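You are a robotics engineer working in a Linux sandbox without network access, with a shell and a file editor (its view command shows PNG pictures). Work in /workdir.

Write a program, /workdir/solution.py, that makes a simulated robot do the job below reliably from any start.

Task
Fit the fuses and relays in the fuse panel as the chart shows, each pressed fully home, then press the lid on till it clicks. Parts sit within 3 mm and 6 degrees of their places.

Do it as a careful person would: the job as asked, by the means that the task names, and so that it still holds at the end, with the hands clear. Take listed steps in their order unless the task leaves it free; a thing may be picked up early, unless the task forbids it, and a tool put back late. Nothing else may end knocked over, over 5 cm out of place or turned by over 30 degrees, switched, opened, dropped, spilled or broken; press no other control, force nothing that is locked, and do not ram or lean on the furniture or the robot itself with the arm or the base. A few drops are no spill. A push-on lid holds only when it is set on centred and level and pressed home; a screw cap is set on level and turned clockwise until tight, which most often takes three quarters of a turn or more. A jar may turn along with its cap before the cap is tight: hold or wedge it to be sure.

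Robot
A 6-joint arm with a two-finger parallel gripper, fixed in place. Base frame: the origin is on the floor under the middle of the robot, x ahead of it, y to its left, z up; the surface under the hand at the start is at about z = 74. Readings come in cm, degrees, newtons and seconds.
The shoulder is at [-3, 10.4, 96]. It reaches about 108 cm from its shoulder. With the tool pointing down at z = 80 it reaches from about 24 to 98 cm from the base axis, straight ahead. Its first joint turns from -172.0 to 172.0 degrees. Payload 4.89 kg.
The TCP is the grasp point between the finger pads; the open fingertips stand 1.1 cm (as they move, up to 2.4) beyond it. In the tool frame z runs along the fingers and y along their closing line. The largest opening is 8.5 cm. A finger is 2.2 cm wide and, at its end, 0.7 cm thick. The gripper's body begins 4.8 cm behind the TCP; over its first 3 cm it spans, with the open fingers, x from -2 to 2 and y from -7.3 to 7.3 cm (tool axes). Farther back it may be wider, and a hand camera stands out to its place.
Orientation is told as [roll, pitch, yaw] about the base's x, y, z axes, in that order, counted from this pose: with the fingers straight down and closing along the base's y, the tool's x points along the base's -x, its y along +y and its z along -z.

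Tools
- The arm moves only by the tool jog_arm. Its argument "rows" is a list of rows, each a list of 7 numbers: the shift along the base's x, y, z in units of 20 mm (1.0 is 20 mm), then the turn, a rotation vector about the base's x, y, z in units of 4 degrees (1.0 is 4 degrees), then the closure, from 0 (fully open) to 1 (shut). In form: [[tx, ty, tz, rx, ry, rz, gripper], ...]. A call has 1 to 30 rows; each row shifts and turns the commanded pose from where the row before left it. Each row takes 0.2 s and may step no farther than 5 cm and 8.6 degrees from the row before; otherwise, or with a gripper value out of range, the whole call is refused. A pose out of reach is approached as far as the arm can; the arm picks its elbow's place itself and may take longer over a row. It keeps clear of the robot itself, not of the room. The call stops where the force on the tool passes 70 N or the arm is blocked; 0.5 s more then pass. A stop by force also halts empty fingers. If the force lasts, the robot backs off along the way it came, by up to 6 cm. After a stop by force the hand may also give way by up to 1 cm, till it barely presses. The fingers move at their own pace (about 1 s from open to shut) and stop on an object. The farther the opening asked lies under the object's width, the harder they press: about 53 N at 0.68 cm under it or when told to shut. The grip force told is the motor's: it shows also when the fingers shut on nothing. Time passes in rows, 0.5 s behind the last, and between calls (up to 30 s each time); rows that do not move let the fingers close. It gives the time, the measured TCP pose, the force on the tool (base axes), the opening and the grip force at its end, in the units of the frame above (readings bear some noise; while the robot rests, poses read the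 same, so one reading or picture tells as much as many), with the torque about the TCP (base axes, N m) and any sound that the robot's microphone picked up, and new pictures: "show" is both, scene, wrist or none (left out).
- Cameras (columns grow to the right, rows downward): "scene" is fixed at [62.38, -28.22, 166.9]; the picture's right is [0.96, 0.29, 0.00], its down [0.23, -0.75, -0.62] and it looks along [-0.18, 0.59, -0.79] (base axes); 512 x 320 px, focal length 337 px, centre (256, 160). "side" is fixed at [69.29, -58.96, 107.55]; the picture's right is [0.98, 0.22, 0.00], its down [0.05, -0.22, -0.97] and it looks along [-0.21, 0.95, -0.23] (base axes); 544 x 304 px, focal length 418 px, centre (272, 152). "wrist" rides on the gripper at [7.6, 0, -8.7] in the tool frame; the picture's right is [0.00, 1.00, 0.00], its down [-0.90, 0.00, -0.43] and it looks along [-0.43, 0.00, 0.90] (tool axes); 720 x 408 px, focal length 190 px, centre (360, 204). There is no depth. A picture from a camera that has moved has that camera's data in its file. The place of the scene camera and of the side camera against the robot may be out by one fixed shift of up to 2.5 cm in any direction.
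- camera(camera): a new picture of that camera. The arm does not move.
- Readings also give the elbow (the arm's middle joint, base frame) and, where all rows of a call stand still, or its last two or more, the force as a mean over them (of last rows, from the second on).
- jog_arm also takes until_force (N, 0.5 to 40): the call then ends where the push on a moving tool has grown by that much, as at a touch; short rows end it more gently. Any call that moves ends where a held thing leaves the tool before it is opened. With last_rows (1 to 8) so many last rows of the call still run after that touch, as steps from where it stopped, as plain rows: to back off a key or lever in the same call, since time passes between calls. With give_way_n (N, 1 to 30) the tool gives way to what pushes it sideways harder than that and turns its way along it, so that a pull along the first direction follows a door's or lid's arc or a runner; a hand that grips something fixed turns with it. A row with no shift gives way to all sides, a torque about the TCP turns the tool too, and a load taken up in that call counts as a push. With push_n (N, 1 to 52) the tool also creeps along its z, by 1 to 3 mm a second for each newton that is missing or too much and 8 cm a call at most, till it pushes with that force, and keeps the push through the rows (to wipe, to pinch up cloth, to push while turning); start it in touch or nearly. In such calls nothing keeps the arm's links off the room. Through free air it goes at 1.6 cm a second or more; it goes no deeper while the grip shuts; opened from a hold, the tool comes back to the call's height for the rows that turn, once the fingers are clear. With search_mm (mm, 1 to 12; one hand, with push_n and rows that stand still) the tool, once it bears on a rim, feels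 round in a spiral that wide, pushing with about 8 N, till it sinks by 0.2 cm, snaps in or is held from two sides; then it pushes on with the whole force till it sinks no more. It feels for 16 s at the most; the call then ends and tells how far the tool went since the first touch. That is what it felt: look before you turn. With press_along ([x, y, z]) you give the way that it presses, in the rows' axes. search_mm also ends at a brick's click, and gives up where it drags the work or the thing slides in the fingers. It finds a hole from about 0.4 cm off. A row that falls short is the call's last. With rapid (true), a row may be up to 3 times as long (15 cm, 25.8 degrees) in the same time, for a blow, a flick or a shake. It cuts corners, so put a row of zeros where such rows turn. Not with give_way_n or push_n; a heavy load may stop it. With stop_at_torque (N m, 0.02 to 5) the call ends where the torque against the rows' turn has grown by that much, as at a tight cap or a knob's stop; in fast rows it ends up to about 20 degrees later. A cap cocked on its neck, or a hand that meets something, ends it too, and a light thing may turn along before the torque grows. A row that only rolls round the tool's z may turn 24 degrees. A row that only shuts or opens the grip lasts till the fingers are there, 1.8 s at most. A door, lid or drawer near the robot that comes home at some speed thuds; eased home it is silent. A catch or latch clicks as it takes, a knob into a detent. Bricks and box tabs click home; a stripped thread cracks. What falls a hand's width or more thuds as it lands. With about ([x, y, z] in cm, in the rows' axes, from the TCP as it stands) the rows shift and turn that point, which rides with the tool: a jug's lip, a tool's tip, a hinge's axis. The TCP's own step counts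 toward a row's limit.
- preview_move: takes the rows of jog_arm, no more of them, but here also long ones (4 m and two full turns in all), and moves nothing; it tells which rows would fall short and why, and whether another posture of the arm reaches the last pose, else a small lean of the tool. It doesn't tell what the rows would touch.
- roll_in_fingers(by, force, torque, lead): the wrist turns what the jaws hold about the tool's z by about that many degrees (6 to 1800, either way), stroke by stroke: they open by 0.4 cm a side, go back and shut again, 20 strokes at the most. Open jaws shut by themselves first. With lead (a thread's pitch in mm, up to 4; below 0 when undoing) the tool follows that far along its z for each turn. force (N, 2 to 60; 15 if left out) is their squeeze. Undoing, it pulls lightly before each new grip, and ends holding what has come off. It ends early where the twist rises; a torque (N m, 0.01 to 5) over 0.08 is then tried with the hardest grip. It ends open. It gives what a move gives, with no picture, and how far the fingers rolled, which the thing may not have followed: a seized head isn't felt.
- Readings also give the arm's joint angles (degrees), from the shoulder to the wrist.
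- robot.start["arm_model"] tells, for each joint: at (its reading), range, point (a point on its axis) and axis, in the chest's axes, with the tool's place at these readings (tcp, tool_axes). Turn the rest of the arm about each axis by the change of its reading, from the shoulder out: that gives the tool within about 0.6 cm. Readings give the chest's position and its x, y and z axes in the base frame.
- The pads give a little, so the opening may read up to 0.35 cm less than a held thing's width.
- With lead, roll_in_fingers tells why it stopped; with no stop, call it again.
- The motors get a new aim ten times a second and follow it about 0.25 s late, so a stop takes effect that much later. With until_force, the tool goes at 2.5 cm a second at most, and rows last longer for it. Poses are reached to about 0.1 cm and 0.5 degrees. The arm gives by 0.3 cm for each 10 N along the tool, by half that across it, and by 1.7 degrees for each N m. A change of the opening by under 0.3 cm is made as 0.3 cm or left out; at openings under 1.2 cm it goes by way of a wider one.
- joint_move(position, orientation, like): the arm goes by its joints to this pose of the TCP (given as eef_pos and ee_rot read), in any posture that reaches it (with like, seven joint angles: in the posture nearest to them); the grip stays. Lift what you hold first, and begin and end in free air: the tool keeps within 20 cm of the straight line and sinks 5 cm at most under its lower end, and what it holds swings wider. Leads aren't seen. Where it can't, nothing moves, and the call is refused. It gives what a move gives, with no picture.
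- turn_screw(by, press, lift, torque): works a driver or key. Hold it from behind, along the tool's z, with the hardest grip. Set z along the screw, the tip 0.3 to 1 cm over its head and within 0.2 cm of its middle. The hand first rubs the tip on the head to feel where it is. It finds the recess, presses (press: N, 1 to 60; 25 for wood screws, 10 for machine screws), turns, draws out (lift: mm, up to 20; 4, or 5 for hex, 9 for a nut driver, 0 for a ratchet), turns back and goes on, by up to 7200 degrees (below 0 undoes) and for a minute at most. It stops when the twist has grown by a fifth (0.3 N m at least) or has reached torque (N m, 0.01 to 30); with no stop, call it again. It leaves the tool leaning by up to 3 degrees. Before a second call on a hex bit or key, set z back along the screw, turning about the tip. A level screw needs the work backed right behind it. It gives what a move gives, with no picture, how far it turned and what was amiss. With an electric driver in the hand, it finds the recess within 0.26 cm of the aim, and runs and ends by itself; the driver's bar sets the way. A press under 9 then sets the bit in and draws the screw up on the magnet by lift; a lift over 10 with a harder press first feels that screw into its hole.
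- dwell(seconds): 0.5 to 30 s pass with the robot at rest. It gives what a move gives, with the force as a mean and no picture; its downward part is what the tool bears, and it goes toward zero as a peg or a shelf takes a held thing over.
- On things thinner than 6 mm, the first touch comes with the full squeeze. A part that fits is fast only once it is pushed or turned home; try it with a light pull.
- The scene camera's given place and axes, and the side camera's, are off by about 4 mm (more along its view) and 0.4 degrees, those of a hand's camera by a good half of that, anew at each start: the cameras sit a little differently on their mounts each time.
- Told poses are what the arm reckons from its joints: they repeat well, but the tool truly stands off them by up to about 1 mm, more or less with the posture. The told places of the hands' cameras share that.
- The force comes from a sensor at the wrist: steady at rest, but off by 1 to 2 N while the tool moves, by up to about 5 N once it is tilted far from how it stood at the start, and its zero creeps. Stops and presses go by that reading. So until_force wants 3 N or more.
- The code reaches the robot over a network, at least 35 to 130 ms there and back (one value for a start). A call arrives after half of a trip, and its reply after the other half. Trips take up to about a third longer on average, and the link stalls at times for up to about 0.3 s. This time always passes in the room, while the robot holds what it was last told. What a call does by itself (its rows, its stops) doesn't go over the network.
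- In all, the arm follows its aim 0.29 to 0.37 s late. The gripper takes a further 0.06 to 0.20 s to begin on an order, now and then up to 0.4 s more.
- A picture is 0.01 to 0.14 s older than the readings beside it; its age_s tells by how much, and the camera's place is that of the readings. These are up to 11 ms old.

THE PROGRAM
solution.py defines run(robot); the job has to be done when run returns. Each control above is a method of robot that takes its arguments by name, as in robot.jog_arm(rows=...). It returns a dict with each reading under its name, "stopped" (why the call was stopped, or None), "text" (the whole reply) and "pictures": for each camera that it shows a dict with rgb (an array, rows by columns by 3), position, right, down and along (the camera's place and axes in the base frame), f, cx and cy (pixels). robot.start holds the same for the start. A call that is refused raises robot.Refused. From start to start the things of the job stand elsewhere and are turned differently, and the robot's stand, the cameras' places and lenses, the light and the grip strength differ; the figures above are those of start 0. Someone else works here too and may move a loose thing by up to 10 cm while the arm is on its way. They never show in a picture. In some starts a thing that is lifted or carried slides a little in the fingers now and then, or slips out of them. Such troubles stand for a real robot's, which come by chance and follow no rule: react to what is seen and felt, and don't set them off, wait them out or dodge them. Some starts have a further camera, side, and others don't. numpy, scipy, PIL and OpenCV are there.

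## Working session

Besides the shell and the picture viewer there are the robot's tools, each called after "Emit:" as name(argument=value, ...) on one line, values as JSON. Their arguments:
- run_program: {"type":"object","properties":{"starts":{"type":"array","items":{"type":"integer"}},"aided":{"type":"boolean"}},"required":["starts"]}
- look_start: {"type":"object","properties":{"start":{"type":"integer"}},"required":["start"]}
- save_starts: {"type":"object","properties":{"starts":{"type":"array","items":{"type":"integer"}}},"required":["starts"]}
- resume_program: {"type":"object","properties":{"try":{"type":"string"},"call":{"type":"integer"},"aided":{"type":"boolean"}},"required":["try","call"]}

Start 0 reads:
clock: 0.0
eef_pos: [29.66, 38.16, 103.55]
ee_rot: [0.0, 0.1, 0.1]
contact_force: [0.0, 0.0, 0.0]
torque: [0.0, 0.0, 0.0]
finger_gap: 8.51
grasp_force: 0.1
joint angles: [40.8, -6.6, 0.0, 112.1, 105.4, 90.0, 40.8]
elbow: [1.79, -2.71, 138.2]
chest position: [-0.01, 0.0, 96.01]
chest axes: [[1.0, 0.0002, 0.0], [-0.0002, 1.0, 0.0], [0.0, 0.0, 1.0]]
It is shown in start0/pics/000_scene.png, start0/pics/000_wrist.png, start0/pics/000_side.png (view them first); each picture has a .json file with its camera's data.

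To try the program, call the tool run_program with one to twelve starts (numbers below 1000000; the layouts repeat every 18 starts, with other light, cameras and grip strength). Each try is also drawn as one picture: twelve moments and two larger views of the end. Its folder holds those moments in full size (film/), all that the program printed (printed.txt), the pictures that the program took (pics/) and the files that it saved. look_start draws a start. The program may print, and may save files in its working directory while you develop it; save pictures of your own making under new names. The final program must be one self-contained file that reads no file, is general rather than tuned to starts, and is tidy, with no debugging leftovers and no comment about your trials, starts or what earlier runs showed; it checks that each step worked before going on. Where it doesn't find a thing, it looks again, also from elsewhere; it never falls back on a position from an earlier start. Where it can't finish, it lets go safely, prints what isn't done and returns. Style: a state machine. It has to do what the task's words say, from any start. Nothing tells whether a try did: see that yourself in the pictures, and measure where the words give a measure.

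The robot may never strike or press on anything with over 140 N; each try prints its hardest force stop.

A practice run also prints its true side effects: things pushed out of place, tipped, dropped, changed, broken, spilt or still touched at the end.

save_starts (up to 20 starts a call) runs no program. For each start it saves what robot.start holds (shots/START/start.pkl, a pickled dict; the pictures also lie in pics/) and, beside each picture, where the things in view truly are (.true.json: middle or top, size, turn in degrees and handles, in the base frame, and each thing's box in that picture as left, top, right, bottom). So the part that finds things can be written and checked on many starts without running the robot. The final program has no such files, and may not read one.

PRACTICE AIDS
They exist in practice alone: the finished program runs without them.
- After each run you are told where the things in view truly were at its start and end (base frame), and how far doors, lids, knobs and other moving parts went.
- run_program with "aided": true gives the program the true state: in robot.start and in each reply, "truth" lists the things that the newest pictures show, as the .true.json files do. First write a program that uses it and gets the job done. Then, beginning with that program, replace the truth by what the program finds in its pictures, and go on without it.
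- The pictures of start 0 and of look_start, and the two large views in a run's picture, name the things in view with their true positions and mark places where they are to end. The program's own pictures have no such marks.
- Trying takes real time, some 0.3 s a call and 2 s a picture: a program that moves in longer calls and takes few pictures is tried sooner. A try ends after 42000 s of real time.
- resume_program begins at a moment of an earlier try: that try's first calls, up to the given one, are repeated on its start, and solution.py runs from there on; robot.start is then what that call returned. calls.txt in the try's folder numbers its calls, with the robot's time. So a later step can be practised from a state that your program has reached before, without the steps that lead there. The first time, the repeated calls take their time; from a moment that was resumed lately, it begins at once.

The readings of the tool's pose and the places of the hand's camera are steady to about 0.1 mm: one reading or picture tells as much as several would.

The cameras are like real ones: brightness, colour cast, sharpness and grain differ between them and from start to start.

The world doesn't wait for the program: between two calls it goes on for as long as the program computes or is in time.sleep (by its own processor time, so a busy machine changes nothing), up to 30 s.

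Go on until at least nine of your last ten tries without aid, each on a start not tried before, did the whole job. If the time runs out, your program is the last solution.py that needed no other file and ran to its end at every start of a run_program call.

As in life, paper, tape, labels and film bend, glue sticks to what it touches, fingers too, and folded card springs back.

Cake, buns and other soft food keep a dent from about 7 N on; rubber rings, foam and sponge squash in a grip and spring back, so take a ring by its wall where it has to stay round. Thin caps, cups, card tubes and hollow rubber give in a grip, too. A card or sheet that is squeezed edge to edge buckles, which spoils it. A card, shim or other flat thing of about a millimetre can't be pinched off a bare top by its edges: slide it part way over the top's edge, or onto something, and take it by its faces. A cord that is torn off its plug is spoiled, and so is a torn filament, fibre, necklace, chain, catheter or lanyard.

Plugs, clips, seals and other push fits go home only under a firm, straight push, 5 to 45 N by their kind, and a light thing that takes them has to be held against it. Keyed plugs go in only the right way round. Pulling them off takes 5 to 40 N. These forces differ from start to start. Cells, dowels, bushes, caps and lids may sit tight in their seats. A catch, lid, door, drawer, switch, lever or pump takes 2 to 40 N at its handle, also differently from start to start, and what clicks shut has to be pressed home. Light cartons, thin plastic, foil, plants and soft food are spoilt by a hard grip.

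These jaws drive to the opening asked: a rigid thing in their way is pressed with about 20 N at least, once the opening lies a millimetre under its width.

```bash
cd /workdir; ls -laR . | head -50; cat start0/pics/*.json; nproc; python3 -c "import cv2, numpy, scipy; print(cv2.__version__, numpy.__version__, scipy.__version__)"
```

```text
.:
total 16
drwxr-xr-x  4 agent agent 4096 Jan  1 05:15 .
drwxr-xr-x 22 root  root  4096 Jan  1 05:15 ..
drwxr-xr-x  2 agent agent 4096 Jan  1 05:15 pics
drwxr-xr-x  3 agent agent 4096 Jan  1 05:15 start0

./pics:
total 8
drwxr-xr-x 2 agent agent 4096 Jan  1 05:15 .
drwxr-xr-x 4 agent agent 4096 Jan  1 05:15 ..

./start0:
total 12
drwxr-xr-x 3 agent agent 4096 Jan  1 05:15 .
drwxr-xr-x 4 agent agent 4096 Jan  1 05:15 ..
drwxr-xr-x 2 agent agent 4096 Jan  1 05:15 pics

./start0/pics:
total 1068
drwxr-xr-x 2 agent agent   4096 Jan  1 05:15 .
drwxr-xr-x 3 agent agent   4096 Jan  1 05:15 ..
-rw-r--r-- 1 agent agent    195 Jan  1  1970 000_scene.json
-rw-r--r-- 1 agent agent 310011 Jan  1  1970 000_scene.png
-rw-r--r-- 1 agent agent    194 Jan  1  1970 000_side.json
-rw-r--r-- 1 agent agent 311266 Jan  1  1970 000_side.png
-rw-r--r-- 1 agent agent    195 Jan  1  1970 000_wrist.json
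-rw-r--r-- 1 agent agent 447043 Jan  1  1970 000_wrist.png
{"position": [62.38, -28.22, 166.9], "right": [0.9565, 0.2916, 0.0], "down": [0.2291, -0.7514, -0.6188], "along": [-0.1804, 0.5919, -0.7856], "f": 336.9, "cx": 256.0, "cy": 160.0, "age_s": 0.113}{"position": [69.29, -58.96, 107.55], "right": [0.976, 0.2178, 0.0], "down": [0.0493, -0.2208, -0.9741], "along": [-0.2122, 0.9507, -0.2263], "f": 417.6, "cx": 272.0, "cy": 152.0, "age_s": 0.08}{"position": [22.07, 38.15, 112.23], "right": [-0.0012, 1.0, -0.0017], "down": [0.9034, 0.0018, 0.4289], "along": [0.4289, -0.0011, -0.9034], "f": 190.2, "cx": 360.0, "cy": 204.0, "age_s": 0.048}2
4.12.0 2.3.5 1.16.1
```

View /workdir/start0/pics/000_scene.png

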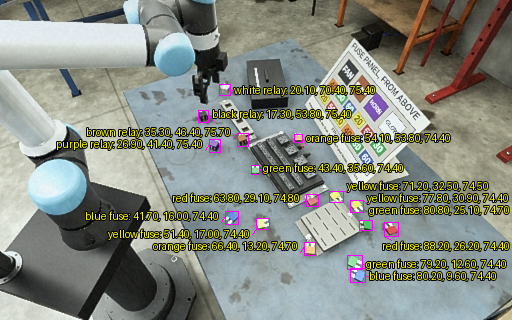

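View /workdir/start0/pics/000_wrist.png

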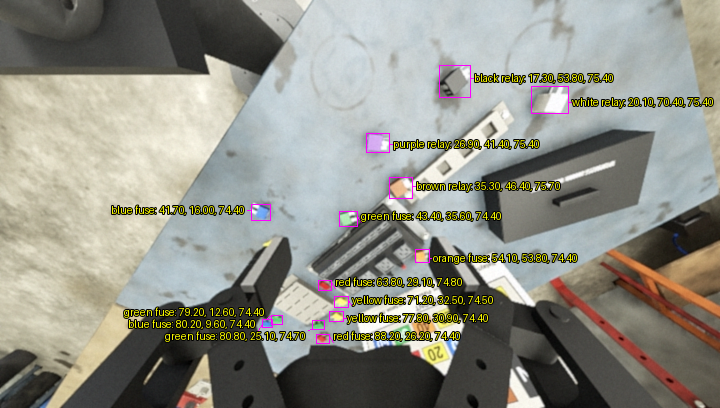

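View /workdir/start0/pics/000_side.png

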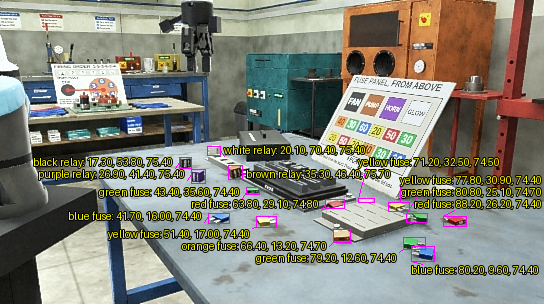

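Emit:
save_starts(starts=[0,1,2,3,4,5,6,7,8,9,10,11,12,13,14,15,16,17])

```text
shots/0: start.pkl, pics/000_scene.true.json, pics/000_wrist.true.json, pics/000_side.true.json
shots/1: start.pkl, pics/000_scene.true.json, pics/000_wrist.true.json, pics/000_side.true.json
shots/2: start.pkl, pics/000_scene.true.json, pics/000_wrist.true.json, pics/000_side.true.json
shots/3: start.pkl, pics/000_scene.true.json, pics/000_wrist.true.json, pics/000_side.true.json
shots/4: start.pkl, pics/000_scene.true.json, pics/000_wrist.true.json, pics/000_side.true.json
shots/5: start.pkl, pics/000_scene.true.json, pics/000_wrist.true.json, pics/000_side.true.json
shots/6: start.pkl, pics/000_scene.true.json, pics/000_wrist.true.json, pics/000_side.true.json
shots/7: start.pkl, pics/000_scene.true.json, pics/000_wrist.true.json, pics/000_side.true.json
shots/8: start.pkl, pics/000_scene.true.json, pics/000_wrist.true.json, pics/000_side.true.json
shots/9: start.pkl, pics/000_scene.true.json, pics/000_wrist.true.json, pics/000_side.true.json
shots/10: start.pkl, pics/000_scene.true.json, pics/000_wrist.true.json, pics/000_side.true.json
shots/11: start.pkl, pics/000_scene.true.json, pics/000_wrist.true.json, pics/000_side.true.json
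shots/12: start.pkl, pics/000_scene.true.json, pics/000_wrist.true.json, pics/000_side.true.json
shots/13: start.pkl, pics/000_scene.true.json, pics/000_wrist.true.json, pics/000_side.true.json
shots/14: start.pkl, pics/000_scene.true.json, pics/000_wrist.true.json, pics/000_side.true.json
shots/15: start.pkl, pics/000_scene.true.json, pics/000_wrist.true.json, pics/000_side.true.json
shots/16: start.pkl, pics/000_scene.true.json, pics/000_wrist.true.json, pics/000_side.true.json
shots/17: start.pkl, pics/000_scene.true.json, pics/000_wrist.true.json, pics/000_side.true.json
```

```bash
cd /workdir; ls -R shots/0 shots/1; python3 -c "
import json
for n in ['scene','wrist']:
    d=json.load(open(f'shots/0/pics/000_{n}.true.json'))
    print(type(d))
    for x in (d if isinstance(d,list) else d.items()): print(x)
import pickle
s=pickle.load(open('shots/0/start.pkl','rb'))
for k,v in s.items():
    if k!='pictures': print(k,repr(v))
for k,v in s['pictures'].items(): print(k,{a:(b if a!='rgb' else b.shape) for a,b in v.items()})
"
```

```text
shots/0:
pics
start.pkl

shots/0/pics:
000_scene.json
000_scene.png
000_scene.true.json
000_side.json
000_side.png
000_side.true.json
000_wrist.json
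000_wrist.png
000_wrist.true.json

shots/1:
pics
start.pkl

shots/1/pics:
000_scene.json
000_scene.png
000_scene.true.json
000_side.json
000_side.png
000_side.true.json
000_wrist.json
000_wrist.png
000_wrist.true.json
<class 'dict'>
('time_s', 0.0)
('things', [{'name': 'black relay', 'centre': [17.3, 53.8, 75.4], 'size': [2.8, 2.8, 3.8], 'yaw': 133.0, 'tilt': 90, 'foot_top_z': [74.0, 76.8], 'box': [198, 110, 208, 122]}, {'name': 'brown relay', 'centre': [35.3, 46.4, 75.7], 'size': [2.8, 2.8, 3.8], 'yaw': -135.0, 'tilt': 91, 'foot_top_z': [74.0, 77.3], 'box': [237, 133, 248, 146]}, {'name': 'purple relay', 'centre': [26.9, 41.4, 75.4], 'size': [2.8, 2.8, 3.8], 'yaw': 84.0, 'tilt': 90, 'foot_top_z': [74.0, 76.8], 'box': [209, 139, 220, 152]}, {'name': 'white relay', 'centre': [20.1, 70.4, 75.4], 'size': [2.8, 2.8, 3.8], 'yaw': 176.0, 'tilt': 90, 'foot_top_z': [74.0, 76.8], 'box': [219, 84, 230, 95]}, {'name': 'orange fuse', 'centre': [54.1, 53.8, 74.4], 'size': [2.9, 0.9, 3.4], 'yaw': 18.0, 'tilt': 90, 'foot_top_z': [74.0, 74.9], 'box': [294, 134, 302, 142]}, {'name': 'green fuse', 'centre': [80.8, 25.1, 74.7], 'size': [2.9, 0.9, 3.4], 'yaw': 104.0, 'tilt': 97, 'foot_top_z': [74.0, 75.5], 'box': [359, 220, 372, 230]}, {'name': 'blue fuse', 'centre': [41.7, 16.0, 74.4], 'size': [2.9, 0.9, 3.4], 'yaw': 151.0, 'tilt': 90, 'foot_top_z': [74.0, 74.9], 'box': [225, 211, 238, 224]}, {'name': 'yellow fuse', 'centre': [51.4, 17.0, 74.4], 'size': [2.9, 0.9, 3.4], 'yaw': -61.0, 'tilt': 90, 'foot_top_z': [74.0, 74.9], 'box': [256, 218, 269, 229]}, {'name': 'red fuse', 'centre': [88.2, 26.2, 74.4], 'size': [2.9, 0.9, 3.4], 'yaw': 39.0, 'tilt': 90, 'foot_top_z': [74.0, 74.9], 'box': [384, 222, 398, 236]}, {'name': 'green fuse', 'centre': [43.4, 35.6, 74.4], 'size': [2.9, 0.9, 3.4], 'yaw':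 18.0, 'tilt': 90, 'foot_top_z': [74.0, 74.9], 'box': [251, 165, 259, 174]}, {'name': 'yellow fuse', 'centre': [77.8, 30.9, 74.4], 'size': [2.9, 0.9, 3.4], 'yaw': -134.0, 'tilt': 90, 'foot_top_z': [74.0, 74.9], 'box': [350, 200, 363, 212]}, {'name': 'red fuse', 'centre': [63.8, 29.1, 74.8], 'size': [2.9, 0.9, 3.4], 'yaw': 45.0, 'tilt': 101, 'foot_top_z': [74.0, 75.5], 'box': [306, 194, 318, 206]}, {'name': 'yellow fuse', 'centre': [71.2, 32.5, 74.5], 'size': [2.9, 0.9, 3.4], 'yaw': -132.0, 'tilt': 90, 'foot_top_z': [74.0, 74.9], 'box': [329, 191, 343, 202]}, {'name': 'orange fuse', 'centre': [66.4, 13.2, 74.7], 'size': [2.9, 0.9, 3.4], 'yaw': 9.0, 'tilt': 95, 'foot_top_z': [74.0, 75.5], 'box': [304, 242, 315, 255]}, {'name': 'green fuse', 'centre': [79.2, 12.6, 74.4], 'size': [2.9, 0.9, 3.4], 'yaw': -103.0, 'tilt': 90, 'foot_top_z': [74.0, 74.9], 'box': [347, 255, 362, 269]}, {'name': 'blue fuse', 'centre': [80.2, 9.6, 74.4], 'size': [2.9, 0.9, 3.4], 'yaw': 77.0, 'tilt': 90, 'foot_top_z': [74.0, 74.9], 'box': [350, 268, 365, 282]}])
<class 'dict'>
('time_s', 0.0)
('things', [{'name': 'black relay', 'centre': [17.3, 53.8, 75.4], 'size': [2.8, 2.8, 3.8], 'yaw': 133.0, 'tilt': 90, 'foot_top_z': [74.0, 76.8], 'box': [439, 65, 470, 97]}, {'name': 'brown relay', 'centre': [35.3, 46.4, 75.7], 'size': [2.8, 2.8, 3.8], 'yaw': -135.0, 'tilt': 91, 'foot_top_z': [74.0, 77.3], 'box': [389, 177, 412, 198]}, {'name': 'purple relay', 'centre': [26.9, 41.4, 75.4], 'size': [2.8, 2.8, 3.8], 'yaw': 84.0, 'tilt': 90, 'foot_top_z': [74.0, 76.8], 'box': [366, 133, 389, 152]}, {'name': 'white relay', 'centre': [20.1, 70.4, 75.4], 'size': [2.8, 2.8, 3.8], 'yaw': 176.0, 'tilt': 90, 'foot_top_z': [74.0, 76.8], 'box': [531, 86, 568, 113]}, {'name': 'orange fuse', 'centre': [54.1, 53.8, 74.4], 'size':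 [2.9, 0.9, 3.4], 'yaw': 18.0, 'tilt': 90, 'foot_top_z': [74.0, 74.9], 'box': [415, 249, 429, 262]}, {'name': 'green fuse', 'centre': [80.8, 25.1, 74.7], 'size': [2.9, 0.9, 3.4], 'yaw': 104.0, 'tilt': 97, 'foot_top_z': [74.0, 75.5], 'box': [312, 320, 324, 329]}, {'name': 'blue fuse', 'centre': [41.7, 16.0, 74.4], 'size': [2.9, 0.9, 3.4], 'yaw': 151.0, 'tilt': 90, 'foot_top_z': [74.0, 74.9], 'box': [251, 204, 270, 220]}, {'name': 'yellow fuse', 'centre': [51.4, 17.0, 74.4], 'size': [2.9, 0.9, 3.4], 'yaw': -61.0, 'tilt': 90, 'foot_top_z': [74.0, 74.9]}, {'name': 'red fuse', 'centre': [88.2, 26.2, 74.4], 'size': [2.9, 0.9, 3.4], 'yaw': 39.0, 'tilt': 90, 'foot_top_z': [74.0, 74.9], 'box': [316, 334, 329, 343]}, {'name': 'green fuse', 'centre': [43.4, 35.6, 74.4], 'size': [2.9, 0.9, 3.4], 'yaw': 18.0, 'tilt': 90, 'foot_top_z': [74.0, 74.9], 'box': [339, 211, 357, 226]}, {'name': 'yellow fuse', 'centre': [77.8, 30.9, 74.4], 'size': [2.9, 0.9, 3.4], 'yaw': -134.0, 'tilt': 90, 'foot_top_z': [74.0, 74.9], 'box': [329, 311, 343, 321]}, {'name': 'red fuse', 'centre': [63.8, 29.1, 74.8], 'size': [2.9, 0.9, 3.4], 'yaw': 45.0, 'tilt': 101, 'foot_top_z': [74.0, 75.5], 'box': [318, 280, 331, 290]}, {'name': 'yellow fuse', 'centre': [71.2, 32.5, 74.5], 'size': [2.9, 0.9, 3.4], 'yaw': -132.0, 'tilt': 90, 'foot_top_z': [74.0, 74.9], 'box': [334, 296, 348, 307]}, {'name': 'orange fuse', 'centre': [66.4, 13.2, 74.7], 'size': [2.9, 0.9, 3.4], 'yaw': 9.0, 'tilt': 95, 'foot_top_z': [74.0, 75.5]}, {'name': 'green fuse', 'centre': [79.2, 12.6, 74.4], 'size': [2.9, 0.9, 3.4], 'yaw': -103.0, 'tilt': 90, 'foot_top_z': [74.0, 74.9], 'box': [271, 315, 282, 324]}, {'name': 'blue fuse', 'centre': [80.2, 9.6, 74.4], 'size': [2.9, 0.9, 3.4], 'yaw': 77.0, 'tilt': 90, 'foot_top_z': [74.0, 74.9], 'box': [262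, 319, 272, 327]}])
stopped None
text 'clock: 0.0\neef_pos: [29.66, 38.16, 103.55]\nee_rot: [0.0, 0.1, 0.1]\ncontact_force: [0.0, 0.0, 0.0]\ntorque: [0.0, 0.0, 0.0]\nfinger_gap: 8.51\ngrasp_force: 0.1\njoint angles: [40.8, -6.6, 0.0, 112.1, 105.4, 90.0, 40.8]\nelbow: [1.79, -2.71, 138.2]\nchest position: [-0.01, 0.0, 96.01]\nchest axes: [[1.0, 0.0002, 0.0], [-0.0002, 1.0, 0.0], [0.0, 0.0, 1.0]]'
clock 0.0
eef_pos [29.66, 38.16, 103.55]
ee_rot [0.0, 0.1, 0.1]
contact_force [0.0, 0.0, 0.0]
torque [0.0, 0.0, 0.0]
finger_gap 8.51
grasp_force 0.1
joint angles [40.8, -6.6, 0.0, 112.1, 105.4, 90.0, 40.8]
elbow [1.79, -2.71, 138.2]
chest position [-0.01, 0.0, 96.01]
chest axes [[1.0, 0.0002, 0.0], [-0.0002, 1.0, 0.0], [0.0, 0.0, 1.0]]
arm_model {'at': [40.81, -6.65, 0.0, 112.11, 105.41, 89.98, 40.75], 'range': [[-170.0, 170.0], [-95.0, 112.0], [0.0, 0.0], [2.0, 164.0], [-66.0, 273.0], [-170.0, 170.0], [-175.0, 175.0]], 'point': [[6.0, 0.0, 0.0], [-3.02, 10.45, 0.0], [-3.02, 10.45, 0.0], [1.82, -2.69, 42.21], [30.41, 22.01, 31.76], [22.11, 31.62, 31.76], [29.67, 38.15, 21.75]], 'axis': [[0.0, 0.0, 1.0], [-0.6535, 0.7569, 0.0], [0.0, 0.0, 0.0], [-0.6535, 0.7569, 0.0], [0.6535, -0.7569, 0.0], [-0.7569, -0.6535, 0.0011], [-0.001, -0.0004, -1.0]], 'slides': [False, False, False, False, False, False, False], 'tcp': [29.66, 38.14, 7.54], 'tool_axes': [[-1.0, -0.001, 0.001], [-0.001, 1.0, -0.0004], [-0.001, -0.0004, -1.0]]}
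scene {'position': array([ 62.38, -28.22, 166.9 ]), 'right': array([0.9565, 0.2916, 0.    ]), 'down': array([ 0.2291, -0.7514, -0.6188]), 'along': array([-0.1804,  0.5919, -0.7856]), 'f': 336.9, 'cx': 256.0, 'cy': 160.0, 'age_s': 0.113, 'rgb': (320, 512, 3)}
wrist {'position': array([ 22.07,  38.15, 112.23]), 'right': array([-0.0012,  1.    , -0.0017]), 'down': array([0.9034, 0.0018, 0.4289]), 'along': array([ 0.4289, -0.0011, -0.9034]), 'f': 190.2, 'cx': 360.0, 'cy': 204.0, 'age_s': 0.048, 'rgb': (408, 720, 3)}
side {'position': array([ 69.29, -58.96, 107.55]), 'right': array([0.976 , 0.2178, 0.    ]), 'down': array([ 0.0493, -0.2208, -0.9741]), 'along': array([-0.2122,  0.9507, -0.2263]), 'f': 417.6, 'cx': 272.0, 'cy': 152.0, 'age_s': 0.08, 'rgb': (304, 544, 3)}
```

```bash
cd /workdir; mkdir -p v; python3 -c "
from PIL import Image
for n,sc in [('scene',3),('wrist',2),('side',3)]:
    im=Image.open(f'shots/0/pics/000_{n}.png'); im.resize((im.width*sc,im.height*sc),Image.LANCZOS).save(f'v/s0_{n}.png')
for part in range(2):
    W=Image.new('RGB',(512*3,320*3))
    for i in range(9):
        W.paste(Image.open(f'shots/{part*9+i}/pics/000_scene.png'),((i%3)*512,(i//3)*320))
    W.save(f'v/scenes{part}.png')
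"
```

```text
(no output)
```

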